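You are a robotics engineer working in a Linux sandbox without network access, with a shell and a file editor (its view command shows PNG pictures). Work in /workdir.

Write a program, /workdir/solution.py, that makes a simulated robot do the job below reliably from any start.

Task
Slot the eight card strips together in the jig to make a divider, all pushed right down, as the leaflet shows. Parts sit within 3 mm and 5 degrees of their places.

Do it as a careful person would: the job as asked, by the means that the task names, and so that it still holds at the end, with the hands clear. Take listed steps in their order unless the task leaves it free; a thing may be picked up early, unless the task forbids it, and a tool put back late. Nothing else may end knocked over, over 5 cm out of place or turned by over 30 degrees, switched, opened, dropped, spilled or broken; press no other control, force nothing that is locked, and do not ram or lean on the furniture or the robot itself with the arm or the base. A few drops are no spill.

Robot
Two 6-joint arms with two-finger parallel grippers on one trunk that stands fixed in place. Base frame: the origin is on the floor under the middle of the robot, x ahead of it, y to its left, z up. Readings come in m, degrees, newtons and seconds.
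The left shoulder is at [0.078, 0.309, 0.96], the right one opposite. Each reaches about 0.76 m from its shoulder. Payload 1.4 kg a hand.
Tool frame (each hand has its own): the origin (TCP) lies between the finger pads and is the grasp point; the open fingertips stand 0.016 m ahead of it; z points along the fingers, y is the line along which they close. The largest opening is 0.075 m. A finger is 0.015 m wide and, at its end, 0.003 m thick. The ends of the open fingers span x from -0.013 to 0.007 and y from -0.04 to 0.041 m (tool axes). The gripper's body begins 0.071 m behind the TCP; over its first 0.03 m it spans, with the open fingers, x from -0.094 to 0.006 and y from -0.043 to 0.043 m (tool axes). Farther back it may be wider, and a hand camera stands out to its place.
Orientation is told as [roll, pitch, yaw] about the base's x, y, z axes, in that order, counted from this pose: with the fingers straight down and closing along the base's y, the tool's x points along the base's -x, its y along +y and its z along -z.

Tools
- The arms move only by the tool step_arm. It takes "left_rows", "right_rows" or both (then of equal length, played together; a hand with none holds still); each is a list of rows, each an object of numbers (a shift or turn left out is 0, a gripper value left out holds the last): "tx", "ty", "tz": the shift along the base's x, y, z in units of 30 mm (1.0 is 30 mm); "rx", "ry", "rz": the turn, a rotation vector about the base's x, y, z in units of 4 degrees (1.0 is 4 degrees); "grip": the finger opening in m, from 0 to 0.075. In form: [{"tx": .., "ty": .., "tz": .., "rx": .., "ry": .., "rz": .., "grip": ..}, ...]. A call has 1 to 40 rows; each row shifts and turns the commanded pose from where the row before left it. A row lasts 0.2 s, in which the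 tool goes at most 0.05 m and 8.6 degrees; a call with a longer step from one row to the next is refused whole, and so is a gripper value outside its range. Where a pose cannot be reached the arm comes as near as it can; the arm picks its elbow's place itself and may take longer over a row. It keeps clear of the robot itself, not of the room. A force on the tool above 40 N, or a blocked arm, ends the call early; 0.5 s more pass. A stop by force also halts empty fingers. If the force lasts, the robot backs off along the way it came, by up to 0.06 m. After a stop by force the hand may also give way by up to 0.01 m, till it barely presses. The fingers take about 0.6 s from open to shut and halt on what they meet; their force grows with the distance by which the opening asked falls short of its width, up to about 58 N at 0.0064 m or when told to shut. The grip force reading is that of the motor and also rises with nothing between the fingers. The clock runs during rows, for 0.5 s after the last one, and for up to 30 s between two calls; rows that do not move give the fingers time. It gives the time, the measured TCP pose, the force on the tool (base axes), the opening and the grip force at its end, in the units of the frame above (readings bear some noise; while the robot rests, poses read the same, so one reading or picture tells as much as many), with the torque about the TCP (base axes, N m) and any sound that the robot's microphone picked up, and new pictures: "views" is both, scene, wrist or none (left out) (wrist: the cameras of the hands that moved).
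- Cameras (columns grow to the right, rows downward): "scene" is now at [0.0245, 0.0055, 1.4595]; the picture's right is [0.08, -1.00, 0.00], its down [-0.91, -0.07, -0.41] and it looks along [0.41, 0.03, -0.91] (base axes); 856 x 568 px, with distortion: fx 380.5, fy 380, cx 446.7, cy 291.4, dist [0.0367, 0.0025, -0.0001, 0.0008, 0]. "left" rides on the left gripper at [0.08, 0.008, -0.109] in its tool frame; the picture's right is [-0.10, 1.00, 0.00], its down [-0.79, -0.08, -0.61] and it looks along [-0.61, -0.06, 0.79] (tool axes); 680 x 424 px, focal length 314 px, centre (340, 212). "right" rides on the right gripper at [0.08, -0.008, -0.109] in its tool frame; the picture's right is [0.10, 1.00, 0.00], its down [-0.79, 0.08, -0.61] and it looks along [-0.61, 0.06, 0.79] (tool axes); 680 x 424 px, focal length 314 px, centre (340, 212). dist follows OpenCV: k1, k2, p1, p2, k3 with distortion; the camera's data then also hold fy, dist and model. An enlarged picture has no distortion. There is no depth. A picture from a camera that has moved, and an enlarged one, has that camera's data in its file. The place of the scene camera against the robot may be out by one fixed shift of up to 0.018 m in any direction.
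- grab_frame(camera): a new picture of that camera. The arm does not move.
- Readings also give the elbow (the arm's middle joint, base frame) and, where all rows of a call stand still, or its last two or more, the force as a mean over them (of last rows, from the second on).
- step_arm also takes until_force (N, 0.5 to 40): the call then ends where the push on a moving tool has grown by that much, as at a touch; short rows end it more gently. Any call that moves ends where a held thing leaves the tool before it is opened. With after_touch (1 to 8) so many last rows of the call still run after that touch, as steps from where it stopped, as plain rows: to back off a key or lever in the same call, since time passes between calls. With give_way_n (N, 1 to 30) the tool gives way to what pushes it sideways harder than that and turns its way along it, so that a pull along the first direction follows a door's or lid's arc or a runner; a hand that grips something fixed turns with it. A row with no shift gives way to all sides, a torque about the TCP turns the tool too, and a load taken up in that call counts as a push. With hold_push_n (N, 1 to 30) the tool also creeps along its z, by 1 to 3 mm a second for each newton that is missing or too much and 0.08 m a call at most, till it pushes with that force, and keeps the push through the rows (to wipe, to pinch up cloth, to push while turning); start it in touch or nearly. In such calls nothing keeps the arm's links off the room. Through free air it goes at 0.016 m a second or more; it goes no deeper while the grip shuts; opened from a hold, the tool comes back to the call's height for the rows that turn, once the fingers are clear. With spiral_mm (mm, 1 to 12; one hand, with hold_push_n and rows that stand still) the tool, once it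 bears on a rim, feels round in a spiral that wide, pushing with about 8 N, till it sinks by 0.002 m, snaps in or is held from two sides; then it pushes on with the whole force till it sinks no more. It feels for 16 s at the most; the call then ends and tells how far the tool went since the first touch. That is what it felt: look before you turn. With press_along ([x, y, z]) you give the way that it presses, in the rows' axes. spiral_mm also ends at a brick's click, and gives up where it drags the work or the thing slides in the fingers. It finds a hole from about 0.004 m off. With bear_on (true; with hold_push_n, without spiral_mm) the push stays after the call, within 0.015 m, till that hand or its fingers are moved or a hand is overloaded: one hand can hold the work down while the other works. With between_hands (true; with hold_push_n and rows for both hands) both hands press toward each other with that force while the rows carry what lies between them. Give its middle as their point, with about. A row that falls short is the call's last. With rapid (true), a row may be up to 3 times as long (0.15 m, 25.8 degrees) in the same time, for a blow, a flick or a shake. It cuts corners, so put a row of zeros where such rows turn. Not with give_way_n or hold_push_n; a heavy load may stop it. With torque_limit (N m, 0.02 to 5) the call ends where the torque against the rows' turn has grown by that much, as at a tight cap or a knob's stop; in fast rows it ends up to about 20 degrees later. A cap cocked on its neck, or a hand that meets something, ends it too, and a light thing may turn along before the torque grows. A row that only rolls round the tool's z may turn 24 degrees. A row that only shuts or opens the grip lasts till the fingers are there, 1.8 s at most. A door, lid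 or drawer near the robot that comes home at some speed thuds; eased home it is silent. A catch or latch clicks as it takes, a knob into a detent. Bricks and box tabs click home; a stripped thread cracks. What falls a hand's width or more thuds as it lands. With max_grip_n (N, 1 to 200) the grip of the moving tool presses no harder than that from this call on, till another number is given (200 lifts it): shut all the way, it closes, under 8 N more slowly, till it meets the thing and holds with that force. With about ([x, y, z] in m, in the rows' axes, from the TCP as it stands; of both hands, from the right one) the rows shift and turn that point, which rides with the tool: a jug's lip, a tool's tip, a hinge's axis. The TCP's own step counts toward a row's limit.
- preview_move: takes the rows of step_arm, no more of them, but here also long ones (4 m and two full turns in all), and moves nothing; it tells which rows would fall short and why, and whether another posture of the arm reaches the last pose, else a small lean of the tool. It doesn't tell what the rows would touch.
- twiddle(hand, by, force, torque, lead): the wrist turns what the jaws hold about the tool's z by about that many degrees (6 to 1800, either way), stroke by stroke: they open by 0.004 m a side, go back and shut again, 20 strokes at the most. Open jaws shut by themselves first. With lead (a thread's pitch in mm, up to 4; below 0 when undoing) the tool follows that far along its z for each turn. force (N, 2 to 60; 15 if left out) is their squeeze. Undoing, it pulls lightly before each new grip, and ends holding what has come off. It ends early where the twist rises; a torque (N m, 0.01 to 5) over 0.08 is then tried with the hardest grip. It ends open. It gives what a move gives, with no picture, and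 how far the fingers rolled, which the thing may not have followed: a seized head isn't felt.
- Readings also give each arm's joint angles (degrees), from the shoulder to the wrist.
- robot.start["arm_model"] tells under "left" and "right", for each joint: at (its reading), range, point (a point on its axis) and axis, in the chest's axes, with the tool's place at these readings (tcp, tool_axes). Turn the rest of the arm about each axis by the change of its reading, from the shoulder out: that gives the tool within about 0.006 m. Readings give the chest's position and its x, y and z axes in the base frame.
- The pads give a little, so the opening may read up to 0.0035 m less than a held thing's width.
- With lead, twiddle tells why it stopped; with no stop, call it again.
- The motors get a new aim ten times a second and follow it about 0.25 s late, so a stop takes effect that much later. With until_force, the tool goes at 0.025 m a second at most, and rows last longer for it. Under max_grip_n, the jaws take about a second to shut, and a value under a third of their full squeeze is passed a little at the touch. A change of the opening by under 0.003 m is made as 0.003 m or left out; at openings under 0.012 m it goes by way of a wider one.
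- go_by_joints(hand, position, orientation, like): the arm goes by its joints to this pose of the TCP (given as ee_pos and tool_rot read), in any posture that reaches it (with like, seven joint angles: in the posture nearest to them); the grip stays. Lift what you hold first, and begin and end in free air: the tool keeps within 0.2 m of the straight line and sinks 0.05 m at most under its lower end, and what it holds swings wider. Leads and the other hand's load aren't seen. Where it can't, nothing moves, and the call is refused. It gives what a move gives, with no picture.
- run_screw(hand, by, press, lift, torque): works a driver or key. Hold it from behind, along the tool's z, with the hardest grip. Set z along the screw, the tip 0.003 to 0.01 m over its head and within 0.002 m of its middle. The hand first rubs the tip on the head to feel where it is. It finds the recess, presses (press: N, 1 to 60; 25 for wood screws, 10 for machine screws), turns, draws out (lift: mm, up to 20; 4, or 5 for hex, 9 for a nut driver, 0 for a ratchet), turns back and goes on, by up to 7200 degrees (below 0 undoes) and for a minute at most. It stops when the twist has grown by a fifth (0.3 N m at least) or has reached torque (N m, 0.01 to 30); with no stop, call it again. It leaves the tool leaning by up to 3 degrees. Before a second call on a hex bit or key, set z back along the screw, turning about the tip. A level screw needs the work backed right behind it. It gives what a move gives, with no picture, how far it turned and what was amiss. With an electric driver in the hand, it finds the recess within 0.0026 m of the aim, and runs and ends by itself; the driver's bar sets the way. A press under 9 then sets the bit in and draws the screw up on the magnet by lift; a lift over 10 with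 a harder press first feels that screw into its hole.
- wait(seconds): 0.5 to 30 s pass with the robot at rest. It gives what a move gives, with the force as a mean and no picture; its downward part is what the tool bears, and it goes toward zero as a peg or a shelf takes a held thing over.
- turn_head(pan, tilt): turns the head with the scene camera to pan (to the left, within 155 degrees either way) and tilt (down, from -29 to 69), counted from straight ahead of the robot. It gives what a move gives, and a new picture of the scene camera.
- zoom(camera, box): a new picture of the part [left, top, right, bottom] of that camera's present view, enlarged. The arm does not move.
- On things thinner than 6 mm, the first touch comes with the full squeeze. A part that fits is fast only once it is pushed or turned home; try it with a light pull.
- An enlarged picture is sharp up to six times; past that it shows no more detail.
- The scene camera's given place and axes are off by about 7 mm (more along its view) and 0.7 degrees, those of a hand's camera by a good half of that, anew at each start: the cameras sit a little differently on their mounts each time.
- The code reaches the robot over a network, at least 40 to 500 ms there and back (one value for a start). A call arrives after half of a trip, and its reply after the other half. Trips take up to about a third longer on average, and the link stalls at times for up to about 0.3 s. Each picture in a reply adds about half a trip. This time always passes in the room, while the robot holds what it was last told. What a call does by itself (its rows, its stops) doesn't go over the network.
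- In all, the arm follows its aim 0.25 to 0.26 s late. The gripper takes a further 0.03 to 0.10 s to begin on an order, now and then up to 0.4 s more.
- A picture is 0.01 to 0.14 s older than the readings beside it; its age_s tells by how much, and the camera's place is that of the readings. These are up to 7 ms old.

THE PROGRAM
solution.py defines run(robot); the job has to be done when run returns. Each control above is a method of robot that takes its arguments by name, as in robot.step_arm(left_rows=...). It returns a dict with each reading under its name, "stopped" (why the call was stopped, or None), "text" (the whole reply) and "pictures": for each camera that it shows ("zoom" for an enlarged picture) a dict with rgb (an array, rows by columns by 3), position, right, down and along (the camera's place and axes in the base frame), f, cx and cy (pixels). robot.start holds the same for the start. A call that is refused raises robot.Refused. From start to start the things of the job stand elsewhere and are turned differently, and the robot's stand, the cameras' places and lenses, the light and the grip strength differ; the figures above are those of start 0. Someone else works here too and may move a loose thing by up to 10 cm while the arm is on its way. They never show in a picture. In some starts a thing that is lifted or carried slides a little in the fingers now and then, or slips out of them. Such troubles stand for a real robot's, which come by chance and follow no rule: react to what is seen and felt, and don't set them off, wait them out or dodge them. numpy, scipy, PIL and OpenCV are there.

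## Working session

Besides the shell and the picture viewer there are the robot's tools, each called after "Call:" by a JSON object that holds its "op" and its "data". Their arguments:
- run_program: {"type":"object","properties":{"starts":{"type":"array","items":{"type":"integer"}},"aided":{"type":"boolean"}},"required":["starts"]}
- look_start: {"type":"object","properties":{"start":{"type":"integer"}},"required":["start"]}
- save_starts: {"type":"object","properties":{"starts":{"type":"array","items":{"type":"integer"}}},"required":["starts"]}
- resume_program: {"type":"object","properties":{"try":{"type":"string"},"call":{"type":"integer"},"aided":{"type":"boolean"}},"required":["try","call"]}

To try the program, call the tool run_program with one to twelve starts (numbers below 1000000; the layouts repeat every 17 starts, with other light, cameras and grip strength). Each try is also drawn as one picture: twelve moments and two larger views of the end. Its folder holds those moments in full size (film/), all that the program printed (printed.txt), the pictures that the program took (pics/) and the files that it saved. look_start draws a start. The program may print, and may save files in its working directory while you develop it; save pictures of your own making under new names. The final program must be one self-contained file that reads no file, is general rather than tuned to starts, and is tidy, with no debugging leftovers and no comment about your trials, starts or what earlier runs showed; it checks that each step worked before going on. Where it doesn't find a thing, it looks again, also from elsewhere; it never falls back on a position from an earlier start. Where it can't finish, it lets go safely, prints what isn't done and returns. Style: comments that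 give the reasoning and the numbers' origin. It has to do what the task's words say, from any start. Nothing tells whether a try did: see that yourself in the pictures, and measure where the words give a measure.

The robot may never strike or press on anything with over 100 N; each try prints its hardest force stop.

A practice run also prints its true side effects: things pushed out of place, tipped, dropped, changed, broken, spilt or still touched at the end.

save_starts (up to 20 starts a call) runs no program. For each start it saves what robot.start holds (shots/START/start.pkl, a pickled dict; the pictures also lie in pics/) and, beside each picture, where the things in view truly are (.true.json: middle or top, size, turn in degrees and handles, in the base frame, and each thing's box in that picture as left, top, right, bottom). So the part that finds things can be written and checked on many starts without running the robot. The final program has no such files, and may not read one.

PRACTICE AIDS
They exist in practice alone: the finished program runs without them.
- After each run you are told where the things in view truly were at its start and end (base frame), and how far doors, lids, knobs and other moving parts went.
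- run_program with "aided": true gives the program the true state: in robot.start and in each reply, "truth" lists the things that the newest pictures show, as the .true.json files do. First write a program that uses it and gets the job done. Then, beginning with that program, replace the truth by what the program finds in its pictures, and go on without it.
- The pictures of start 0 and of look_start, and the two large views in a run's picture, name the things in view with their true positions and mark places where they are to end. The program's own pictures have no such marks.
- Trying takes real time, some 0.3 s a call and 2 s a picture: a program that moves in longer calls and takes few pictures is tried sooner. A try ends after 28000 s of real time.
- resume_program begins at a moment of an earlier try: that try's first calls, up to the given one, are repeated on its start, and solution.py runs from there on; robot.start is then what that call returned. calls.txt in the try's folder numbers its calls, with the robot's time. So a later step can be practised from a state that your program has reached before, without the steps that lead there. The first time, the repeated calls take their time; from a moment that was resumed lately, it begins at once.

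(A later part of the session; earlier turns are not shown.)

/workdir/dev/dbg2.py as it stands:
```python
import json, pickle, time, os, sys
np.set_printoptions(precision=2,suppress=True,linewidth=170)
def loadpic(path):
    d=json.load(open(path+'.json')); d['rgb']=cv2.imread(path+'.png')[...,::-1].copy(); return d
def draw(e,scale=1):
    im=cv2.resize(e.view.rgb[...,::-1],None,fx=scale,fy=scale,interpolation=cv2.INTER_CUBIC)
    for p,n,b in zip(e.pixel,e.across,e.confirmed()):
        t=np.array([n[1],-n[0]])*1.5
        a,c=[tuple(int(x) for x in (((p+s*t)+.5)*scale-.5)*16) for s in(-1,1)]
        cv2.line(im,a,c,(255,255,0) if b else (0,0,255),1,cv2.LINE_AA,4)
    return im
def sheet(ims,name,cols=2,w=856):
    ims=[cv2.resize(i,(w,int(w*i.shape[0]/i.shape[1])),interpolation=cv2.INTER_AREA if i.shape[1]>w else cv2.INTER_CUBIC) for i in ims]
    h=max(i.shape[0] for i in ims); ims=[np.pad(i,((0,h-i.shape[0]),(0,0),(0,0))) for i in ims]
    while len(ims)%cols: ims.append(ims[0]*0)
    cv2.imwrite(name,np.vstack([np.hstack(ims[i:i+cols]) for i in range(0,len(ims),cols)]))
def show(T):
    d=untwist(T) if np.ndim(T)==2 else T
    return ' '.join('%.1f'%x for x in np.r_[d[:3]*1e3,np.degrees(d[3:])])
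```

```bash
cd /workdir; cat src/p4_arm.py
```

```text
# ---------------------------------------------------------------------------------------------------
# The arms
# ---------------------------------------------------------------------------------------------------

DOWN = np.diag([-1.0, 1.0, -1.0])   # the tool's axes with the fingers straight down, closing along y
JOINTS = [0, 1, 3, 4, 5, 6]         # of the seven listed joints, one stands still
# Friction holds each joint till its aim is about this many degrees off: up to a centimetre at the tool.
PLAY = np.array([0.45, 1.3, 1.0, 0.85, 0.7, 0.75])
# Swinging the aims to and fro by about the play hardly moves a joint that is right, and draws a wrong one
# in, to about 1 mm at the tool. The signs are those with which the joints go down together.
SWING = np.array([0.48, 1.5, -1.15, 0.95, 0.75, 0.8])
FULL_SWING, FADING_SWING = [1.1, 1.1, -1.1, -1.1], [0.95, 0.95, -0.8, -0.8, 0.0]
CLEAR = TABLE + 0.095               # 2 cm over the strips that stand in the jig


class Chain:
    """Kinematics of an arm: a swivel, three parallel pitch joints, then the wrist's yaw and roll."""

    def __init__(self, model, chest):
        self.q0 = np.array(model['at'])[JOINTS]
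        self.lo, self.hi = np.array(model['range'], float)[JOINTS].T
        # A straighter elbow hardly reaches farther, and a wrist near its end may stay degrees short of its aim.
        self.lo[2], self.hi[3] = 23.0, 80.0
        self.point = P = np.array(model['point'])[JOINTS] + chest
        self.axis = A = unit(np.array(model['axis'])[JOINTS])
        R = Rotation.from_matrix(np.array(model['tool_axes']).T).as_matrix()
        self.T0 = pose(R, np.array(model['tcp']) + chest)
        # In its upright plane the arm is three links: upper arm, forearm, and on to where yaw and roll cross.
        out = np.cross(A[1], Z)
        wrist = P[5] + A[5] * ((P[4] - P[5]) @ A[5])
        flat = np.array([[(p - P[0]) @ out, p[2]] for p in (P[1], P[2], P[3], wrist)])
        links = np.diff(flat, axis=0)
        self.shoulder, self.length = flat[0], np.linalg.norm(links, axis=1)
        self.bend = np.degrees(np.arctan2(links[:, 0], links[:, 1])) - np.cumsum(self.q0[1:4])
        self.wrist = R.T @ (wrist - self.T0[:3, 3])
        self.signs = np.sign([A[0, 2], 1, 1, 1, A[4] @ out, A[5] @ R[:, 2]])
        self.zero = np.zeros(6)
        self.zero = wrap(self.q0 - self.ik(self.T0))

    def links(self, q):
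        """How each joint's link has moved from the model's posture."""
        T, result = np.eye(4), []
        for R, p in zip(Rotation.from_rotvec(self.axis * (q - self.q0)[:, None], degrees=True).as_matrix(), self.point):
            T = T @ pose(R, p - R @ p)
            result.append(T)
        return result

    def fk(self, q):
        return self.links(q)[-1] @ self.T0

    def ik(self, T):
        """The joint angles for tool poses (..., 4, 4); NaN where the arm is too short."""
        R, z = T[..., :3, :3], T[..., :3, 2]
        wrist = T[..., :3, 3] + R @ self.wrist
        dx, dy = wrist[..., 0] - self.point[0, 0], wrist[..., 1] - self.point[0, 1]
        swivel = np.arctan2(dy, dx)
        c, s = np.cos(swivel), np.sin(swivel)
        side = np.stack([-s, c, 0 * c], -1)
        hand = np.arctan2(z[..., 0] * c + z[..., 1] * s, z[..., 2]) % (2 * np.pi)
        a, b, h = self.length
        out = np.hypot(dx, dy) - self.shoulder[0] - h * np.sin(hand)
        up = wrist[..., 2] - self.shoulder[1] - h * np.cos(hand)
        with np.errstate(invalid='ignore'):
            elbow = np.arccos((out * out + up * up - a * a - b * b) / (2 * a * b))
        upper = np.arctan2(out, up) - np.arctan2(b * np.sin(elbow), a + b * np.cos(elbow))
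        pitch = np.diff(np.degrees(np.stack([upper, upper + elbow, hand], -1)) - self.bend, prepend=0)
        yaw = np.arcsin(np.clip((z * side).sum(-1), -1, 1))
        roll = np.arctan2((R[..., :, 0] * side).sum(-1), (R[..., :, 1] * side).sum(-1))
        q = np.concatenate([np.degrees(swivel)[..., None], pitch, np.degrees(np.stack([yaw, roll], -1))], -1)
        return wrap(q * self.signs + self.zero)


class Arm:
    """An arm that is told true poses of its tool, as the cameras see them.

    The true pose is taken to be that of the read joint angles plus an offset each, plus one shift for the
    head camera's misplacement. These nine errors are fitted to the sightings, near and recent ones first.
    """

    def __init__(self, robot, name):
        self.robot, self.name = robot, name
        self.chain = Chain(robot.start['arm_model'][name], np.array(robot.start['chest position']))
        self.errors, self.sightings = np.zeros(9), []
        self.tool, self.held = Frame(np.eye(4)), None
        self.fingers = [Frame(np.eye(4), self.tool, finger_shape(side)) for side in (-1, 1)]
        self.palm = Frame(np.eye(4), self.tool, [box(-94, 6, -45, 45, -100, -52, 'finger')])
        self.take_in(robot.start)
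        self.aim, self.command, self.adrift = self.q, self.read, False
        self.camera = Frame(inv(self.read) @ camera_pose(robot.start['pictures'][name]), self.tool)

    def take_in(self, reply):
        R = Rotation.from_euler('xyz', reply[self.name + '_tool_rot'], degrees=True).as_matrix() @ DOWN
        self.read = pose(R, reply[self.name + '_ee_pos'])
        self.q, self.force = self.chain.ik(self.read), np.array(reply[self.name + '_wrist_force'])
        self.opening = reply[self.name + '_grip_width']
        self.tool.T = self.true_pose(self.q)
        for side, finger in zip((-1, 1), self.fingers):
            finger.T = shift(y=side * max(self.opening, 2 * MM) / 2)

    # --- True and read poses

    def true_pose(self, q):
        return shift(*self.errors[6:]) @ self.chain.fk(q + self.errors[:6])

    def joints(self, T):
        return self.chain.ik(shift(*-self.errors[6:]) @ T) - self.errors[:6]

    def margin(self, T):
        """Degrees that the tightest joint has left at true poses (..., 4, 4)."""
        q = self.joints(T)
        return np.nan_to_num(np.minimum(q - self.chain.lo, self.chain.hi - q).min(-1), nan=-90.0)

    def record_sighting(self):
        """Learns from the tool's frame as a fit has just left it."""
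        here = self.true_pose(self.q)
        slopes = np.c_[np.array([difference(here, self.true_pose(self.q + 0.1 * e)) / 0.1 for e in np.eye(6)]).T, np.eye(6, 3)]
        self.sightings.append((self.q, slopes, difference(here, self.tool.T) + slopes @ self.errors))
        self.calibrate(self.q)

    def calibrate(self, q):
        """Fits the errors for postures near q. Unseen, they are some 2 degrees a joint and 15 mm."""
        H, g = np.diag(1 / np.r_[[2.0] * 6, [15 * MM] * 3] ** 2), np.zeros(9)
        for age, (there, slopes, seen) in enumerate(reversed(self.sightings)):
            sd = np.r_[[MM] * 3, [np.radians(0.2)] * 3] * (0.15 + 0.7 * min(age, 2) + np.linalg.norm(q - there) / 20)
            H, g = H + slopes.T @ (slopes / sd[:, None] ** 2), g + slopes.T @ (seen / sd ** 2)
        self.errors = np.linalg.solve(H, g)
        self.tool.T = self.true_pose(self.q)

    def outline(self):
        """Rough boxes round the links, the gripper and its camera: what the arm hides from the head."""
        links = self.chain.links(self.q + self.errors[:6])
        shoulder, elbow, wrist = (carry(links[j], self.chain.point[j]) + self.errors[6:] for j in (1, 2, 3))
        side = self.camera.T[1, 3] / MM
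        bodies = [Frame(np.eye(4), self.tool, [box(-90, 6, -42, 42, -95, -58, 'finger'), box(-72, -16, -28, 28, -190, -95, 'finger'),
                                               box(70, 100, side - 14, side + 14, -135, -105, 'finger'),
                                               box(-16, 70, side / 2 - 8, side / 2 + 8, -135, -115, 'finger')])]
        # Each link: its ends, how far it stands out beyond the second, and its half thickness (mm).
        for a, b, beyond, r in ((shoulder, elbow, 42, 42), (elbow, wrist, 70, 26), (wrist, carry(self.tool.T, (-0.044, 0, -0.166)), 20, 26)):
            along = unit(b - a)
            up = unit(np.cross(along, links[2][:3, :3] @ self.chain.axis[2]))
            shape = [box(-r, np.linalg.norm(b - a) / MM + beyond, -r - 5, r + 5, -r, r, 'finger')]
            bodies.append(Frame(pose(np.c_[along, np.cross(up, along), up], a), None, shape))
        return bodies

    # --- Paths, as lists of joint angles

    def straight(self, A, B, step=0.025):
        """Joint angles along the line between two true poses, without the first."""
        d = difference(A, B)
        n = int(max(1, np.ceil(np.linalg.norm(d[:3]) / step), np.ceil(np.degrees(np.linalg.norm(d[3:])) * 0.005 / step)))
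        q = self.joints(np.array([moved(A, d * k / n) for k in range(1, n + 1)]))
        if not ((q > self.chain.lo - [0, 0, 13, 0, 0, 0]) & (q < self.chain.hi + [0, 0, 0, 8, 0, 0])).all():
            raise Trouble(f'the {self.name} arm cannot reach along its way')
        return list(q)

    def curved(self, qa, qb):
        """Joint angles that change evenly from qa to qb, raised at the shoulder where the load would hang low."""
        n = int(np.ceil(max(np.linalg.norm(qb - qa) / 5, 1)))
        path = []
        for k in range(1, n + 1):
            q = qa + (qb - qa) * k / n
            while k < n and self.lowest(self.true_pose(q)) < CLEAR + 0.01:
                q[1] -= 0.3
            path.append(q)
        return path

    def lowest(self, T):
        """The height of the fingertips at tool pose T, or of the lower corners of a held strip."""
        return (ends(T @ self.held.T) if self.held else carry(T, [(0, 0, 0.018)]))[:, 2].min()

    def within_reach(self, T):
        """Pose T, drawn towards the shoulder as far as the joints need."""
        inward = unit((self.chain.point[0] - T[:3, 3]) * [1, 1, 0])
        poses = np.array([shift(*inward * d) @ T for d in np.arange(0, 0.2, 0.005)])
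        return poses[np.minimum(self.margin(poses), 3).argmax()]

    # --- Moves

    def send(self, rows):
        """Plays rows, 40 a call. A stop by force or by a lost strip is a Trouble."""
        for first in range(0, len(rows), 40):
            reply = self.robot.step_arm(**{self.name + '_rows': rows[first:first + 40]})
            self.take_in(reply)
            if reply['stopped']:
                # The robot has dropped the rest of the rows, and aims at about where it stands.
                self.aim, self.command, self.adrift = self.q, self.read, True
                raise Trouble(f'the {self.name} arm was stopped: {reply["stopped"]}')

    def play(self, aims, opening=None):
        """Aims at these joint angles, a row for each, or more where the step is over a row's limits."""
        rows = []
        for q in aims:
            command = self.chain.fk(q)
            d = difference(self.command, command) / np.r_[[0.03] * 3, [np.radians(4)] * 3]
            parts = int(np.ceil(max(np.linalg.norm(d[:3]) / 1.6, np.linalg.norm(d[3:]) / 2.1, 1)))
            rows += [dict(zip(('tx', 'ty', 'tz', 'rx', 'ry', 'rz'), (d / parts).tolist())) for _ in range(parts)]
            self.command, self.aim = command, q
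        if opening is not None:
            rows[0]['grip'] = opening
        self.send(rows)

    def follow(self, path, opening=None):
        """Goes through joint angles to within a few mm: each joint is aimed ahead by its play, and that lead
        is taken off at the end, since a joint that is left loaded creeps on."""
        Q = np.array([self.q] + path)
        aims = list(Q[1:] + PLAY * np.clip(np.diff(Q, axis=0) * len(path) / 0.12, -1, 1))
        self.play(aims + [aims[-1]] * 2 + [Q[-1]], opening)

    def line(self, goal, step=0.025):
        self.follow(self.straight(self.true_pose(self.aim), goal, step))

    def creep(self, goal, step=2 * MM):
        """Goes slowly and straight to a pose, swinging the aims so that friction neither holds it off its
        line nor takes up a push."""
        path = self.straight(self.true_pose(self.aim), goal, step)
        swings = FULL_SWING * int(np.ceil(len(path) / len(FULL_SWING))) + FADING_SWING
        path += [path[-1]] * (len(swings) - len(path))
        self.play([q + SWING * swing for q, swing in zip(path, swings)])

    def settle(self, goal, tolerance=1.2 * MM):
        """In free air: creeps to a pose till points a strip's end away from the tool are within tolerance
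        sideways. What is still missed is put down, in part, to the robot's aim not being where it was thought."""
        for _ in range(4):
            self.creep(goal, 4 * MM)
            miss = difference(self.chain.fk(self.aim), self.read)
            gain = 1.0 if self.adrift else 1.5 * MM / max(np.linalg.norm(miss[:3]), 4 * MM)
            self.command, self.adrift = moved(self.command, gain * miss), False
            if np.linalg.norm(miss[:2]) + abs(miss[5]) * HALF_LENGTH * MM < tolerance and abs(miss[2]) < 2.5 * MM:
                break
        note('settle', miss, _)

    def travel(self, goal, opening=None):
        """Goes to a pose by way of places over the start and the goal and 3 cm nearer the robot, which keeps
        a carried strip clear of the stands and of the leaflet behind them."""
        def via(T):
            return self.within_reach(shift(x=-0.03, z=max(CLEAR + 0.015 - self.lowest(T), 0)) @ T)
        here = self.tool.T
        path = self.straight(here, via(here))
        self.calibrate(self.joints(via(goal)))
        path += self.curved(path[-1], self.joints(via(goal))) + self.straight(via(goal), goal)
        self.follow(path, opening)
        if self.adrift:
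            self.settle(goal, 3 * MM)

    def park(self):
        """Out at the side and high, where the arm hides nothing from the head and is out of the other's way."""
        goal = pose(DOWN, (0.25, 0.43 * np.sign(self.chain.point[0, 1]), 1.0))
        if np.linalg.norm(self.tool.T[:3, 3] - goal[:3, 3]) > 0.05:
            self.travel(goal)

    def grip(self, opening):
        self.send([{'grip': opening}, {'tx': 0.0}])
```

```bash
cd /workdir; cat src/p5_job.py; cat dev/hook.py
```

```text
# ---------------------------------------------------------------------------------------------------
# Choosing grips
# ---------------------------------------------------------------------------------------------------

ENDS = np.array([np.eye(4), level(0, 0, 0, 180)])   # strips and stands look the same turned end for end
OPEN = 0.04         # the fingers fit between a rack's strips, 44 mm apart, and round a rail of the jig


def grip_pose(lean, offset):
    """The tool in a strip's frame: 8 mm under its upper edge, so that 20 mm of the pads hold it, and leaning
    along the strip towards the camera's side. Upright fingers stand 8 mm off the middle between two slots."""
    return pose(turn(Y, -lean) @ DOWN, np.array([-offset - 8 * (1 - lean / 35), 0, HEIGHT - 8]) * MM)


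# Leaning lengthens the reach; past 45 degrees the camera would come down on the strips. A grip between the
# outer slots lengthens it too, but pushes the strip in lopsidedly.
GRIPS = np.array([grip_pose(lean, offset) for lean, offset in product(range(0, 46, 5), (0, 55))])
GRIP_COSTS = np.array([(lean / 25) ** 2 + offset / 25 for lean, offset in product(range(0, 46, 5), (0, 55))])


def strain(arm, tools, rise):
    """How awkward tool poses (..., 4, 4) are, there and lifted by rise (mm): infinite at a joint's end."""
    margin = np.minimum(arm.margin(tools), arm.margin(shift(z=rise * MM) @ tools))
    roll = np.nan_to_num(arm.joints(tools)[..., 5])
    return np.where(margin < 1.5, np.inf, (np.maximum(10 - margin, 0) / 4) ** 2 + 0.3 * (roll / 90) ** 2)


def grip_strains(arm, places, rise):
    """For strips at places (..., 4, 4): the strain from either end with each grip (..., 2, grips)."""
    return strain(arm, places[..., None, None, :, :] @ ENDS[:, None] @ GRIPS, rise)


def transfer_costs(arm, sources, seat, jig_poses):
    """The cost (..., source, end, grip) of bringing a strip from each source to a seat, for jig poses (..., 4, 4)."""
    taking = grip_strains(arm, np.array([s.world() for s in sources]), 35)
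    putting = grip_strains(arm, jig_poses @ seat.T, seat.gates[0] + 10).min(-2)
    return taking + putting[..., None, None, :] + GRIP_COSTS


def cheapest(costs):
    index = np.unravel_index(costs.argmin(), costs.shape)
    return (costs[index], *index)


# The jig may be drawn by these (x, y, yaw) from where it stood. It is to end within 5 cm and 30 degrees.
JIG_MOVES = np.array([(r * np.cos(a), r * np.sin(a), yaw) for r in (0.018, 0.036, 0.056, 0.076) for a in np.radians(range(0, 360, 20))
                      for yaw in (-46, -38, -30, -22, -11, 0, 11, 22, 30, 38, 46)])


def out_of_place(moves):
    return (np.linalg.norm(moves[..., :2], axis=-1) > 0.044) | (abs(moves[..., 2]) > 26)


def overlap(A, B):
    """Whether two convex outlines on the table overlap."""
    return cv2.intersectConvexConvex(A[:, :2].astype(np.float32), B[:, :2].astype(np.float32))[0] > 0


# ---------------------------------------------------------------------------------------------------
# Keeping track of where things are
# ---------------------------------------------------------------------------------------------------

# How far off things may be: standard deviations in their own axes (mm, degrees).
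STAND_DOUBT = (4, 4, 0, 0, 0, 1.5)
SEATED_DOUBT = (1.5, 0.5, 1.5, 1, 0.7, 0.3)
HELD_DOUBT, SLID_DOUBT = (0.7, 0.4, 0.7, 0.6, 0.5, 0.4), (6, 0.4, 6, 0.6, 6, 0.4)
# The tool's, with the pixels to search: after a short move, at another stand, and when it was never seen.
TOOL_DOUBTS = [((1.5, 1.5, 1.5, 0.4, 0.4, 0.4), 20), ((6, 6, 6, 1.5, 1.5, 1.5), 50), ((14, 14, 14, 3, 3, 3), 90)]


class Table:
    """The jig and the racks, with their strips, in the frame of the head's camera once that is set level."""

    def __init__(self, robot):
        self.robot, self.stands = robot, {}
        self.head = self.overview = self.front = None

    def zoom(self, stand):
        """The head's enlarged view of a stand and of what may hang over it."""
        pixels = self.overview.project(carry(stand.T, stand.corners(0.012, (0.0, 0.12))))
        lo, hi = np.maximum(pixels.min(0), 0), np.minimum(pixels.max(0), self.overview.size)
        if (hi - lo).min() < 40:
            raise Trouble(f'the {stand.name} stand is out of view')
        return View(self.robot.zoom(camera='scene', box=[int(v) for v in (*lo, *hi)])['pictures']['zoom'], self.head)

    def survey(self):
        """Finds the stands and which seats hold strips. The arms must be parked."""
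        if self.head is None:
            picture = self.robot.turn_head(pan=0, tilt=58)['pictures']['scene']
            self.head, level_head = Frame(camera_pose(picture)), True
        else:
            picture, level_head = self.robot.grab_frame(camera='scene')['pictures']['scene'], False
        self.overview = View(picture, self.head)
        maps = colour_maps(self.overview)
        sights = [self.find(name, maps, level_head) for name in ('jig', 'blue', 'grey')]
        if level_head:
            self.set_level(sights)
        self.front = front_edge(maps, self.stands['jig'].T)
        for sight in sights:
            self.census(sight.bodies[0], sight.view)
        note('survey', [Edges(Sight(s.view, s.bodies[0].bodies(), ())) for s in sights], self)

    def find(self, name, maps, tilted):
        """Finds a stand where it was or where the colours suggest it; returns its enlarged sight."""
        stand = self.stands.get(name)
        places = [level(x, y, TABLE, yaw + quarter) for x, y, yaw in likely_places(maps, name, 2) for quarter in (0, 90)]
        if stand:
            # Of the two ways round that look alike, the one nearer to how it stood keeps its seats' order.
            places = [stand.T] + [T @ ENDS[int(T[:2, 0] @ stand.T[:2, 0] < 0)] for T in places]
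        else:
            stand = Stand(name, np.eye(4))
            for seat in stand.seats if name != 'jig' else ():
                seat.fill()
        others = [s for s in self.stands.values() if s is not stand]
        results, last = [], stand.T
        for rank, place in enumerate(places):
            stand.T = place
            edges = fit([Sight(self.overview, stand.bodies(), ())], {stand: (15, 15, 10 * tilted, 0.3 * tilted, 0.3 * tilted, 6)}, (20, 8, 4))
            results.append((tally(edges, *stand.bodies())[0] * outline_share(edges[0], stand) - 0.03 * rank, stand.T))
        for _, stand.T in sorted(results, key=lambda result: -result[0])[:3]:
            sight = Sight(self.zoom(stand), stand.bodies(), ())
            edges = fit([sight], {stand: (3, 3, 8 * tilted, 0.7 * tilted, 0.7 * tilted, 1)}, (20, 8, 4))
            note('find', name, [round(r[0], 2) for r in results], tally(edges, stand), outline_share(edges[0], stand))
            if tally(edges, stand)[0] > 0.45 and outline_share(edges[0], stand) > 0.5:
                self.stands[name] = stand
                return sight
        stand.T = last
        raise Trouble(f'the {name} stand was not found')

    def set_level(self, sights):
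        """The stands' fitted feet span the table's plane; the head's camera is put right by that."""
        feet = np.vstack([carry(s.T, s.corners()) for s in self.stands.values()])
        middle = feet.mean(0)
        normal = np.linalg.svd(feet - middle)[2][2]
        righting = shift(*middle[:2], TABLE) @ twist(np.r_[0, 0, 0, np.cross(normal * np.sign(normal[2]), Z)]) @ shift(*-middle)
        self.head.T = righting @ self.head.T
        for stand in self.stands.values():
            stand.T = on_table(righting @ stand.T)
        fit(sights, {self.head: (3, 3, 3, 0.3, 0.3, 0.3), **{s: (3, 3, 0, 0, 0, 0.5) for s in self.stands.values()}}, (12, 8, 4), 0)

    def census(self, stand, view):
        """Tries a strip in each seat in turn, and keeps those that the picture confirms."""
        shares = []
        for seat in stand.seats:
            seat.fill()
            edges = fit([Sight(view, stand.bodies(), ())], {seat.strip: SEATED_DOUBT}, (6, 4), 0)
            shares.append('%.2f' % tally(edges, seat.strip)[0])
            if tally(edges, seat.strip)[0] < 0.45:
                seat.strip = None
        note('census', stand.name, shares)

    def look(self, arm, stand, loose=(), far=False):
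        """Finds a stand in the head's view, the tool against it in the hand's view, and a held strip in both."""
        picture = self.robot.grab_frame(camera=arm.name)['pictures'][arm.name]
        hand, head = View(picture, arm.camera), self.zoom(stand)
        note('before', self, arm, stand, loose, far)
        before = (arm.tool.T, stand.T, arm.held.T if arm.held else None)
        carried = arm.fingers + ([arm.held] if arm.held else [])
        others = [s for s in self.stands.values() if s is not stand]
        free = {stand: STAND_DOUBT, arm.tool: None, **{strip: SEATED_DOUBT for strip in loose}}
        if not arm.sightings:
            fit([Sight(hand, arm.fingers, [arm.palm])], {arm.camera: (3, 3, 3, 0.4, 0.4, 0.4)}, (24, 8, 4))
        if len(arm.sightings) < 4:
            free[arm.camera] = (1, 1, 1, 0.2, 0.2, 0.2)
        if arm.held:
            free[arm.held] = HELD_DOUBT
        expected = {frame: frame.T for frame in free}

        edges = fit([Sight(head, stand.bodies(), carried + arm.outline() + others)], {stand: STAND_DOUBT}, (30, 8))
        if outline_share(edges[0], stand) < 0.4:
            note('lost', edges, stand)
            stand.T = expected[stand]
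            raise Trouble(f'the {stand.name} stand is not where it was')
        for free[arm.tool], reach in TOOL_DOUBTS[int(far) if arm.sightings else 2:]:
            edges = fit([Sight(hand, stand.bodies(), carried + [arm.palm] + others)], {arm.tool: free[arm.tool]}, (reach, 12, 4))
            if tally(edges, *stand.bodies())[0] > 0.45:
                break
            note('lost', edges, stand)
            arm.tool.T = expected[arm.tool]
        else:
            raise Trouble(f'the {arm.name} hand does not see the {stand.name} stand')

        bodies = stand.bodies() + carried
        sights = [Sight(hand, bodies, [arm.palm] + others), Sight(head, bodies, arm.outline() + others)]
        edges = fit(sights, free, (10, 6, 4), 0, expected)
        if arm.held and self.has_slid(arm.held, sights, edges):
            free[arm.held] = SLID_DOUBT
            edges = fit(sights, free, (6, 4), 0, expected)
        note('look', edges, arm, stand, before, loose)
        arm.record_sighting()
        return edges

    @staticmethod
    def has_slid(strip, sights, edges):
        """Searches widely for a held strip, and moves it if another pose fits clearly better. A slight gain
        doesn't count, since a slot's one side fits its other nearly as well."""
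        steady, hits = strip.T, np.prod(tally(edges, strip))
        alone = [Sight(s.view, [strip], s.blockers + [b for b in s.bodies if b is not strip]) for s in sights]
        found = np.prod(tally(fit(alone, {strip: SLID_DOUBT}, (50, 10, 4)), strip))
        note('slid?', hits, found, inv(steady) @ strip.T)
        if found > 1.2 * hits + 8:
            return True
        strip.T = steady
        return False


def on_table(T):
    return level(*T[:2, 3], TABLE, yaw_of(T))


# ---------------------------------------------------------------------------------------------------
# The job
# ---------------------------------------------------------------------------------------------------

class Job:
    def __init__(self, robot):
        self.table = Table(robot)
        self.arms = [Arm(robot, 'left'), Arm(robot, 'right')]
        self.drawn = np.zeros(3)    # how far the robot itself has moved the jig: x, y, yaw

    @property
    def jig(self):
        return self.table.stands['jig']

    def rack(self, kind):
        return self.table.stands['blue' if kind == LOWER else 'grey']

    def arm(self, kind):
        """Each rack is emptied by the arm on its side."""
        other = UPPER if kind == LOWER else LOWER
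        return self.arms[int(self.rack(kind).T[1, 3] < self.rack(other).T[1, 3])]

    def empty_seats(self, kind):
        """The jig's empty seats of a kind, in a row from the end that is farther from the shoulder."""
        seats = [seat for seat in self.jig.seats if seat.kind == kind]
        far = [np.linalg.norm((seat.world()[:3, 3] - self.arm(kind).chain.point[0])[:2]) for seat in seats]
        turned = far[0] < far[-1] if bool(seats[0].strip) == bool(seats[-1].strip) else bool(seats[-1].strip)
        return [seat for seat in (seats[::-1] if turned else seats) if not seat.strip]

    def make_room(self, arm):
        for other in self.arms:
            if other is not arm:
                other.park()

    def get_bearings(self, arm, stand):
        """A look at a stand from well above, which tells the arm's errors there."""
        self.make_room(arm)
        out = (stand.T[:3, 3] - arm.chain.point[0]) * [1, 1, 0]
        yaw = np.degrees(np.arctan2(out[1], out[0]))
        arm.travel(arm.within_reach(level(*stand.T[:2, 3] - 0.04 * unit(out)[:2], TABLE + 0.1, yaw) @ grip_pose(15, 0)), OPEN)
        self.table.look(arm, stand, far=True)

    # --- Taking hold and letting go

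    def grasp(self, arm, stand, handle, grip, width):
        """Shuts the fingers on a strip or a rail of a stand; handle is its frame, grip the tool's pose in that."""
        def goal(rise):
            return shift(z=rise) @ handle.world() @ grip

        def look(far=False):
            loose = [handle] if handle.shape else []
            edges = self.table.look(arm, stand, loose, far)
            if loose and tally(edges, handle)[0] < 0.35:
                raise Trouble(f'a strip is not where it was in the {stand.name} stand')
        self.make_room(arm)
        arm.travel(arm.within_reach(goal(CLEAR - arm.lowest(goal(0)))), OPEN)
        look(far=True)
        arm.line(goal(0.012), 0.012)
        for _ in range(3):
            arm.settle(goal(0), 1.5 * MM)
            look()
            if np.linalg.norm(difference(arm.tool.T, goal(0))[:3]) < 2.5 * MM:
                break
        arm.grip(0.0)
        note('gripped', arm)
        # The pads give, so the opening reads a millimetre or two less than what is held.
        if not max(width - 4 * MM, 0.4 * MM) < arm.opening < width + 2 * MM:
            raise Trouble(f'the {arm.name} fingers shut to {arm.opening / MM:.1f} mm on something {width / MM:.1f} mm thick')

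    def let_go(self, arm):
        """Takes the load off, so that the arm doesn't spring, then opens the fingers and rises clear."""
        if np.linalg.norm(difference(arm.chain.fk(arm.aim), arm.read)[:3]) > 4 * MM:
            arm.creep(arm.tool.T, 6 * MM)
        arm.held = None
        arm.grip(min(arm.opening + 0.02, 0.045))
        arm.line(arm.within_reach(shift(z=0.035) @ arm.tool.T), 0.012)

    def take(self, arm, seat, end, grip):
        """Grips the strip in a seat from that end, and takes it over into the hand's frame."""
        strip = seat.strip
        self.grasp(arm, seat.stand, strip, end @ grip, 2.3 * MM)
        # The pads draw the strip into their middle plane; in that plane it stays where it stood.
        d = untwist(inv(strip.world() @ end @ grip) @ arm.tool.T) * [1, 0, 1, 0, 1, 0]
        seat.strip, arm.held = None, Strip(strip.kind, inv(grip @ twist(d)), arm.tool)

    def pick(self, arm, seat, end, grip):
        self.take(arm, seat, end, grip)
        arm.creep(shift(z=(seat.gates[0] + 10) * MM) @ arm.tool.T, 4 * MM)
        if arm.opening < 0.4 * MM:
            raise Trouble(f'the {arm.name} hand has lost its strip')

    # --- Putting a strip in

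    def insert(self, arm, seat):
        """Puts the held strip into a seat and lets go, or raises Trouble with the strip still held."""
        self.make_room(arm)
        cost, end = cheapest(strain(arm, seat.world() @ ENDS @ inv(arm.held.T), seat.gates[0] + 7))
        if cost == np.inf:
            raise Trouble(f'the {arm.name} arm cannot reach the seat with this grip')

        def goal(rise):
            return shift(z=rise * MM) @ seat.world() @ ENDS[end] @ inv(arm.held.T)
        arm.travel(arm.within_reach(goal((CLEAR - seat.world()[2, 3]) / MM)))
        self.table.look(arm, seat.stand, far=True)
        for _ in range(4):
            self.line_up(arm, seat, goal)
            if self.lower(arm, seat, goal):
                break
            arm.creep(goal(seat.gates[0] + 7), 4 * MM)
        else:
            raise Trouble(f'a strip does not go down in the {seat.stand.name} stand')
        seat.fill()
        self.let_go(arm)
        edges = self.table.look(arm, seat.stand, [seat.strip])
        note('miss', seat.miss(seat.strip))
        if tally(edges, seat.strip)[0] < 0.35:
            raise Trouble(f'the strip is not in its seat in the {seat.stand.name} stand')

    def line_up(self, arm, seat, goal):
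        """Holds the strip 7 mm over its slots, till a look confirms that it is well within their mouths."""
        for _ in range(3):
            arm.settle(goal(seat.gates[0] + 7))
            self.table.look(arm, seat.stand)
            miss = seat.miss(arm.held)
            note('miss', miss)
            if abs(miss[:, :2]).max() < 2.5 * MM and np.ptp(miss[:, 2]) < 4 * MM:
                break
        if abs(miss[:, :2]).max() > 1.2 * MM:
            arm.settle(goal(seat.gates[0] + 7))

    def lower(self, arm, seat, goal):
        """Lowers the strip 15 mm past each gate, which the soft arm turns into a few newtons if it is caught
        there, then pushes it home. Tells whether it has gone right down."""
        for gate in seat.gates:
            arm.creep(goal(gate - 15))
            note('down', gate - 15, seat.miss(arm.held), arm)
            if seat.miss(arm.held)[:, 2].max() > (gate - 10) * MM:
                return False
        for push in (4, 14, 28):
            arm.creep(goal(-push), 4 * MM)
            note('down', -push, seat.miss(arm.held), arm)
            self.table.look(arm, seat.stand)
            note('miss', seat.miss(arm.held))
            if seat.miss(arm.held)[:, 2].max() < 1.8 * MM:
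                return True
        return False

    # --- Drawing the jig within reach

    def worst_cost(self, kind, jig_poses):
        """The cost of the hardest of the seats of a kind that are still empty, for jig poses (..., 4, 4)."""
        sources = self.rack(kind).filled()
        costs = [transfer_costs(self.arm(kind), sources, seat, jig_poses).min((-1, -2, -3)) for seat in self.empty_seats(kind) if sources]
        return np.max(costs + [np.zeros(jig_poses.shape[:-2])], axis=0)

    def handles(self):
        """What the jig can be held by, and how thick that is: its rails, or the topmost strips in it."""
        seats = self.jig.filled()
        if seats:
            return [seat.strip for seat in seats if seat.kind == seats[-1].kind], 2.3 * MM
        return [Frame(level(side * 98.2 * MM, 0, (48 - HEIGHT) * MM, 90), self.jig) for side in (-1, 1)], 23.5 * MM

    def jig_pose(self, move):
        return level(*self.jig.T[:2, 3] + move[:2], TABLE, yaw_of(self.jig.T) + move[2])

    def free_moves(self):
        """The moves (x, y, yaw) of the jig on which it stays on the table, keeps clear of the racks and comes
        no nearer to the leaflet behind it than it has stood."""
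        def outline(move):
            return carry(self.jig_pose(move), self.jig.corners(0.004))
        racks = [carry(rack.T, rack.corners(0.004)) for rack in map(self.rack, (LOWER, UPPER))]
        xs = np.r_[outline(np.zeros(3))[:, 0], outline(-self.drawn)[:, 0]]
        front, back = min(self.table.front - 0.02, xs.min()), xs.max() + 0.003

        def is_free(corners):
            return front <= corners[:, 0].min() and corners[:, 0].max() < back and not any(overlap(corners, r) for r in racks)
        return np.array([np.zeros(3)] + [m for m in JIG_MOVES - self.drawn if all(is_free(outline(m * part)) for part in (1, 0.6, 0.3))])

    def bring_within_reach(self, kind):
        """Draws the jig nearer or round, if that makes the hardest seats easier by more than it costs."""
        def costs(poses):
            return self.worst_cost(kind, poses) + (np.minimum(self.worst_cost(UPPER, poses), 8) if kind == LOWER else 0)
        if costs(self.jig.T) < 2.5:
            return
        moves = self.free_moves()
        poses = np.array([self.jig_pose(move) for move in moves])
        total = costs(poses) + 2 * moves.any(1) + np.linalg.norm(moves / (0.1, 0.1, 60), axis=1) + 2 * out_of_place(moves + self.drawn)
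        note('reach', kind, total[0], total.min(), moves[total.argmin()])
        for best in np.argsort(total):
            if best == 0 or total[best] == np.inf or self.draw_jig(poses[best]):
                return

    def return_jig(self):
        """Slides the jig back towards its place, if it had to be drawn far."""
        if out_of_place(self.drawn):
            moves = self.free_moves()
            moves = moves[~out_of_place(1.1 * (moves + self.drawn))]
            note('reach', 'back', 0, 0, self.drawn)
            if not any(self.draw_jig(self.jig_pose(m)) for m in sorted(moves, key=lambda m: np.linalg.norm(m / (0.1, 0.1, 60)))):
                raise Trouble('the jig cannot be slid back to its place')

    def draw_jig(self, target):
        """Slides the jig to a pose with a free hand; tells whether one can reach."""
        handles, width = self.handles()
        places = np.array([[T @ handle.T for handle in handles] for T in (self.jig.T, target)])
        arms = [arm for arm in self.arms if not arm.held]
        cost, a, h, end, grip = cheapest(np.array([grip_strains(arm, places, 35).max(0) for arm in arms]) + GRIP_COSTS)
        if cost == np.inf:
            return False
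        arm, move = arms[a], target @ inv(self.jig.T)
        self.grasp(arm, self.jig, handles[h], ENDS[end] @ GRIPS[grip], width)
        start, hold = self.jig.T, inv(arm.tool.T) @ self.jig.T
        goal = move @ arm.tool.T
        try:
            arm.creep(goal, 3 * MM)
            note('drawn', difference(arm.tool.T, goal), arm)
            # The soft arm trails by what it takes to slide the jig, about a centimetre.
            lag = np.clip(difference(arm.tool.T, goal) * [1, 1, 0, 0, 0, 1], *np.outer((-1, 1), (0.015, 0.015, 1, 1, 1, 0.08)))
            arm.creep(moved(goal, lag), 3 * MM)
            note('drawn', difference(arm.tool.T, goal), arm)
        finally:
            self.jig.T = on_table(arm.tool.T @ hold)
            self.drawn += np.r_[(self.jig.T - start)[:2, 3], wrap(yaw_of(self.jig.T) - yaw_of(start))]
        self.let_go(arm)
        self.table.look(arm, self.jig)
        return True

    # --- The whole

    def fill(self, kind):
        arm = self.arm(kind)
        while self.empty_seats(kind):
            if not arm.held:
                sources = self.rack(kind).filled()
                if not sources:
                    raise Trouble(f'no {kind} strip is left in the rack')
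                self.bring_within_reach(kind)
                cost, source, end, grip = cheapest(transfer_costs(arm, sources, self.empty_seats(kind)[0], self.jig.T))
                note('plan', kind, round(cost, 1), source, end, 'lean', grip // 2 * 5, 'offset', grip % 2)
                if cost == np.inf:
                    raise Trouble(f'the {arm.name} arm cannot reach both the rack and the seat')
                self.pick(arm, sources[source], ENDS[end], GRIPS[grip])
            self.insert(arm, self.empty_seats(kind)[0])

    def back_off(self):
        """After a trouble: frees the hands of all but a strip that is still held, and lifts them clear."""
        for arm in self.arms:
            if arm.held and arm.opening < 0.4 * MM:
                arm.held = None
            rise = CLEAR - arm.lowest(arm.tool.T)
            if rise > 0.01:
                if arm.held:
                    arm.creep(arm.within_reach(shift(z=rise) @ arm.tool.T), 4 * MM)
                else:
                    self.let_go(arm)

    def survey(self):
        for arm in self.arms:
            arm.park()
        self.table.survey()

    def run(self):
        for _ in range(6):
            try:
                self.back_off()
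                self.survey()
                for kind in (UPPER, LOWER):
                    if len(self.arm(kind).sightings) < 2:
                        self.get_bearings(self.arm(kind), self.jig)
                        self.get_bearings(self.arm(kind), self.rack(kind))
                for kind in (LOWER, UPPER):
                    self.fill(kind)
                self.return_jig()
                self.survey()
                note('final', [seat.miss(seat.strip)[:, 2] * 1e3 for seat in self.jig.filled()])
                return
            except Trouble as trouble:
                print(trouble)
                note('TROUBLE', trouble)


def run(robot):
    Job(robot).run()


# ---- development hooks
exec(open('/workdir/dev/dbg2.py').read())
os.makedirs('fits',exist_ok=True)
LOG=open('log.txt','w',buffering=1); T0=time.time(); NLOOK=[0]; CALLS=[0,0.]; TRUTH=[None]; STATES=[]
def say(*a): print('[%d %.0f]'%tuple(CALLS),*a,file=LOG)
def mm(a): return str(np.round(np.array(a)*1e3,1).tolist()).replace(' ','')
def true_strips():
    t=TRUTH[0] or []; jig=[x for x in t if x['name']=='divider jig']
    if not jig: return ''
    J=level(*jig[0]['centre'][:2],TABLE+PLATE*MM+HEIGHT*MM/2,jig[0]['yaw']); out=[]
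    for x in t:
        if x['name']=='divider strip':
            p=carry(inv(J),x['centre'])*1e3
            seated=abs(p[2])<1.6 and abs(wrap(2*x['tilt']))<3
            if abs(p[:2]).max()<125 and not seated: out.append('(%.0f %.0f %.0f y%.0f t%.0f)'%(*p,wrap(2*(x['yaw']-jig[0]['yaw']))/2,x['tilt']))
    return ' T '+''.join(out)
def note(what,*a):
    if what=='survey':
        edges,tb=a
        say('survey',' '.join('%s %s %.1f %.2f;'%(n,mm(s.T[:2,3]),yaw_of(s.T),tally(edges,*s.bodies())[0]) for n,s in tb.stands.items()))
        sheet([draw(e) for e in edges],'fits/survey%d.jpg'%CALLS[0],3,640)
    elif what=='before':
        tb,arm,stand,loose,far=a; NLOOK[0]+=1
        STATES.append(dict(n=NLOOK[0],call=CALLS[0],arm=arm.name,q=arm.q,errors=arm.errors,opening=arm.opening,camera=arm.camera.T,head=tb.head.T,stand=stand.name,far=far,nsight=len(arm.sightings),
            held=arm.held and (arm.held.kind,arm.held.T),loose=[i for i,s in enumerate(stand.seats) if s.strip in loose],truth=TRUTH[0],
            stands={n:(s.T,[t.strip and t.strip.T for t in s.seats]) for n,s in tb.stands.items()}))
    elif what=='look':
        edges,arm,stand,(Tt,Ts,Th),loose=a
        t=lambda *b:'/'.join('%.2f(%d)'%tally([e],*b) for e in edges)
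        say('look',NLOOK[0],arm.name[0],stand.name,t(*stand.bodies()),'o%.2f'%outline_share(edges[1],stand),'dtool',show(difference(Tt,arm.tool.T)),'| ds',mm((stand.T-Ts)[:2,3]),'%.1f'%(yaw_of(stand.T)-yaw_of(Ts)),
            *(('| held',t(arm.held),show(inv(Th)@arm.held.T)) if arm.held else ()),*(('| loose',t(*loose)) if loose else ()),true_strips() if stand.name=='jig' else '')
        STATES[-1].update(tool1=arm.tool.T,stand1=stand.T,held1=arm.held and arm.held.T,camera1=arm.camera.T)
        sheet([draw(e) for e in edges],'fits/%03d.jpg'%NLOOK[0],2,856)
    elif what=='lost':
        edges,stand=a; say('LOST',NLOOK[0],'%.2f(%d)'%tally(edges,*stand.bodies()),'o%.2f'%outline_share(edges[0],stand))
        sheet([draw(e) for e in edges],'fits/lost%03d.jpg'%NLOOK[0],1,856)
    elif what=='slid?': say('  slid?' if a[1]<=1.2*a[0]+8 else 'SLID','%.0f %.0f'%a[:2],show(a[2]))
    elif what=='settle': say('  settle',a[1]+1,show(a[0]))
    elif what=='gripped': say(what,a[0].opening,a[0].force,'err',a[0].errors[:6],mm(a[0].errors[6:]))
    elif what=='drawn': say(what,show(a[0]),a[1].force,a[1].opening)
    elif what=='miss': say('  miss',mm(a[0]))
    elif what=='down': say('  down %.0f'%a[0],mm(a[1]),a[2].force)
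    else: say(what,*a)
class Spy:
    def __init__(s,r): s.r=r; s.start=r.start; s.Refused=r.Refused
    def __getattr__(s,n):
        def f(**k):
            out=getattr(s.r,n)(**k); CALLS[0]+=1; CALLS[1]=out.get('time',CALLS[1]) or CALLS[1]
            if out.get('truth'): TRUTH[0]=out['truth']
            if out.get('stopped') or 'out of reach' in out['text'] or 'sound' in out['text'] or 'hear' in out['text']: say('!!',n,[l for l in out['text'].split('\n') if not l.startswith(('left_','right_','chest','head','time','right joints','left joints'))])
            return out
        return f
_run=run
def run(robot):
    try: _run(Spy(robot))
    finally:
        print('real %.0f s, cpu %.0f, calls %d, robot time %.0f'%(time.time()-T0,time.process_time(),*CALLS))
        pickle.dump((dict(arm_model=robot.start['arm_model']),STATES),open('states.pkl','wb'))
```

```bash
cd /workdir; ls dev runs runs/013 runs/013/* | head -150; cat dev/t_eval.py dev/replay.py dev/lib.py dev/dbg2.py
```

```text
dev:
F.json
P.json
base.py
dbg.py
dbg2.py
e1.py
e2.py
e3.py
e4.py
e5.py
e6.py
geo.py
hook.py
kin.py
layouts.json
lib.py
replay.py
stats.py
t_block.py
t_cal.py
t_det.py
t_edge.py
t_eval.py
t_fin.py
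t_id.py
t_id2.py
t_id3.py
t_id4.py
t_id5.py
t_kin.py
t_lay.py
t_mock.py
t_reach.py
t_reach2.py
t_v1.py
t_v2.py
vis.py

runs:
001_start0
003_start0
004_start1
005_start2
006_start19
006_start2
007_start19
007_start2
008_start2
009_start2
010_start2
010_start5
011_start5
012_start0
012_start13
012_start14
012_start3
013_start12
013_start2
013_start4
013_start5
013_start8
014_start0
014_start13
014_start2
014_start3
exec(open('dev/replay.py').read())
if len(sys.argv)>2: exec(open(sys.argv[2]).read())
runs=['runs/013_start2','runs/013_start5','runs/013_start8','runs/013_start4']
L=[(r,s) for r in runs for s in states(r)[:(50 if r[-1]=='5' else 99)] if 'tool1' in s]
rng=np.random.default_rng(0); mode=sys.argv[1]; P=lambda a,q=(0,5,25,50): np.percentile(a,q)
def sights(tb,arm,stand,run,st):
    hand=View(Fake(run,st).grab_frame(arm.name)['pictures'][arm.name],arm.camera); head=tb.zoom(stand); carried=arm.fingers+([arm.held] if arm.held else []); others=[s for s in tb.stands.values() if s is not stand]
    return [Sight(hand,stand.bodies()+carried,[arm.palm]+others),Sight(head,stand.bodies()+carried,arm.outline()+others)]
if mode=='share':
    R=[];W=[];H=[];O=[]
    for run,st in L[::2]:
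        tb,arm,stand,loose,far=restore(run,st); final(tb,arm,stand,st); S=sights(tb,arm,stand,run,st); e=[Edges(s) for s in S]
        R.append([tally([x],*stand.bodies())[0] for x in e]+[outline_share(e[1],stand)])
        if arm.held: H.append([v for x in e for v in tally([x],arm.held)])
        if loose: O.append(tally(e,*loose)[0])
        a=rng.uniform(0,6.3); d=rng.uniform(.02,.1); pitch=.055 if stand.name=='jig' else .044
        stand.T=stand.T@(level(d*np.cos(a),d*np.sin(a),0,rng.normal()*3) if rng.random()<.5 else shift(y=pitch*rng.choice([-1,1])))
        x=fit([Sight(S[1].view,stand.bodies(),S[1].blockers+arm.fingers)],{stand:STAND_DOUBT},(30,8))[0]
        if np.linalg.norm(stand.T[:3,3]-st['stand1'][:3,3])>.005: W.append([tally([x],*stand.bodies())[0],outline_share(x,stand)])
    R,W,H=map(np.array,(R,W,H)); print('hand',P(R[:,0]),'head',P(R[:,1]),'outline',P(R[:,2])); print('wrong head',P(W[:,0],(50,75,95,100)),'outline',P(W[:,1],(50,75,95,100)))
    print('held hand',P(H[:,0]),P(H[:,1]),'head',P(H[:,2]),P(H[:,3]),'loose',P(O))
if mode=='slide':
    R=[]
    for run,st in [x for x in L if x[1]['held']][::2]:
        tb,arm,stand,loose,far=restore(run,st); final(tb,arm,stand,st); T=arm.held.T; S=sights(tb,arm,stand,run,st); row=[]
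        for k in(0,1):
            d=np.array([rng.normal()*.004,0,rng.normal()*.004,0,np.radians(rng.normal()*4),0])*k
            arm.held.T=T@shift(z=.048)@twist(d)@shift(z=-.048); before=abs(ends(inv(T)@arm.held.T)-ends(np.eye(4))).max()*1e3
            e=fit(S,{arm.held:HELD_DOUBT},(10,6,4),0); slid=tb.has_slid(arm.held,S,e); m=abs(ends(inv(T)@arm.held.T)-ends(np.eye(4))).max(0)*1e3
            row+=[before,slid,m[0],m[2]]
        R.append(row)
    R=np.array(R); print(len(R),'false slid',R[:,1].sum(),'err x',P(R[:,2],(50,90,100)),'z',P(R[:,3],(50,90,100)))
    print('perturbed',P(R[:,4],(10,50,90)),'found',R[:,5].mean(),'err x',P(R[:,6],(50,75,90,100)),'z',P(R[:,7],(50,75,90,100)),'bad',((R[:,6]>2.5)|(R[:,7]>3)).mean())
if mode=='look':
    R=[]; k=float(os.environ.get('K',0))
    for run,st in L[int(os.environ.get('I',0))::3]:
        tb,arm,stand,loose,far=restore(run,st); t=time.process_time()
        arm.errors=arm.errors+np.r_[rng.normal(size=6)*k*.5,rng.normal(size=3)*k*.003]; arm.tool.T=arm.true_pose(arm.q); d0=difference(st['tool1'],arm.tool.T)
        try: tb.look(arm,stand,loose,far or k>0); d=difference(st['tool1'],arm.tool.T)
        except Trouble as x: d=np.ones(6); print(x)
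        R.append([np.linalg.norm(d0[:3])*1e3,np.linalg.norm(d[:3])*1e3,time.process_time()-t])
        if R[-1][1]>2.5: print(run,st['n'],show(d0),'->',show(d))
    R=np.array(R); print(len(R),'start',P(R[:,0],(50,90,100)),'end',P(R[:,1],(50,90,100)),'cpu',R[:,2].mean())
exec(open('/workdir/dev/lib.py').read())
import glob
ST0=pickle.load(open('/workdir/shots/8/start.pkl','rb'))
import functools
@functools.lru_cache(None)
def picmap(run):
    calls=[int(l.split()[0]) for l in open(run+'/calls.txt') if l.split()[-1] in('zoom','grab_frame','turn_head')]
    files=sorted((f[:-4] for f in glob.glob(run+'/pics/*.png')),key=lambda f:int(os.path.basename(f).split('_')[0]))[3:]
    assert len(files)==len(calls),(len(files),len(calls))
    return dict(zip(calls,files))
class Fake:
    def __init__(s,run,st): s.run,s.st,s.start=run,st,ST0
    def grab_frame(s,camera): return {'pictures':{camera:loadpic(picmap(s.run)[s.st['call']-1])}}
def restore(run,st):
    r=Fake(run,st); tb=Table(r); tb.head=Frame(st['head'])
    for n,(T,strips) in st['stands'].items():
        s=tb.stands[n]=Stand(n,T)
        for seat,t in zip(s.seats,strips):
            if t is not None: seat.fill(); seat.strip.T=t
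    arm=Arm(r,st['arm']); arm.q=st['q']; arm.errors=st['errors']; arm.camera.T=st['camera']; arm.opening=st['opening']; arm.tool.T=arm.true_pose(arm.q)
    for side,f in zip((-1,1),arm.fingers): f.T=shift(y=side*max(arm.opening,2*MM)/2)
    arm.sightings=[None]*st['nsight']; arm.record_sighting=lambda:None
    if st['held']: arm.held=Strip(*st['held'],arm.tool)
    stand=tb.stands[st['stand']]; head=View(loadpic(picmap(run)[st['call']]),tb.head); tb.zoom=lambda s:head
    return tb,arm,stand,[stand.seats[i].strip for i in st['loose']],st['far']
def states(run): return pickle.load(open(run+'/states.pkl','rb'))[1]
def final(tb,arm,stand,st):
    arm.tool.T,stand.T,arm.camera.T=st['tool1'],st['stand1'],st['camera1']
    if arm.held: arm.held.T=st['held1']
import os
def note(*a): pass
for _p in ('p1_geometry','p2_shapes','p3_vision','p4_arm','p5_job'):
    exec(compile(open('/workdir/src/%s.py'%_p).read(),'/workdir/src/%s.py'%_p,'exec'))
exec(open('/workdir/dev/dbg2.py').read())
import json, pickle, time, os, sys
np.set_printoptions(precision=2,suppress=True,linewidth=170)
def loadpic(path):
    d=json.load(open(path+'.json')); d['rgb']=cv2.imread(path+'.png')[...,::-1].copy(); return d
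def draw(e,scale=1):
    im=cv2.resize(e.view.rgb[...,::-1],None,fx=scale,fy=scale,interpolation=cv2.INTER_CUBIC)
    for p,n,b in zip(e.pixel,e.across,e.confirmed()):
        t=np.array([n[1],-n[0]])*1.5
        a,c=[tuple(int(x) for x in (((p+s*t)+.5)*scale-.5)*16) for s in(-1,1)]
        cv2.line(im,a,c,(255,255,0) if b else (0,0,255),1,cv2.LINE_AA,4)
    return im
def sheet(ims,name,cols=2,w=856):
    ims=[cv2.resize(i,(w,int(w*i.shape[0]/i.shape[1])),interpolation=cv2.INTER_AREA if i.shape[1]>w else cv2.INTER_CUBIC) for i in ims]
    h=max(i.shape[0] for i in ims); ims=[np.pad(i,((0,h-i.shape[0]),(0,0),(0,0))) for i in ims]
    while len(ims)%cols: ims.append(ims[0]*0)
    cv2.imwrite(name,np.vstack([np.hstack(ims[i:i+cols]) for i in range(0,len(ims),cols)]))
def show(T):
    d=untwist(T) if np.ndim(T)==2 else T
    return ' '.join('%.1f'%x for x in np.r_[d[:3]*1e3,np.degrees(d[3:])])ls: cannot access 'runs/013': No such file or directory
ls: cannot access 'runs/013/*': No such file or directory
```

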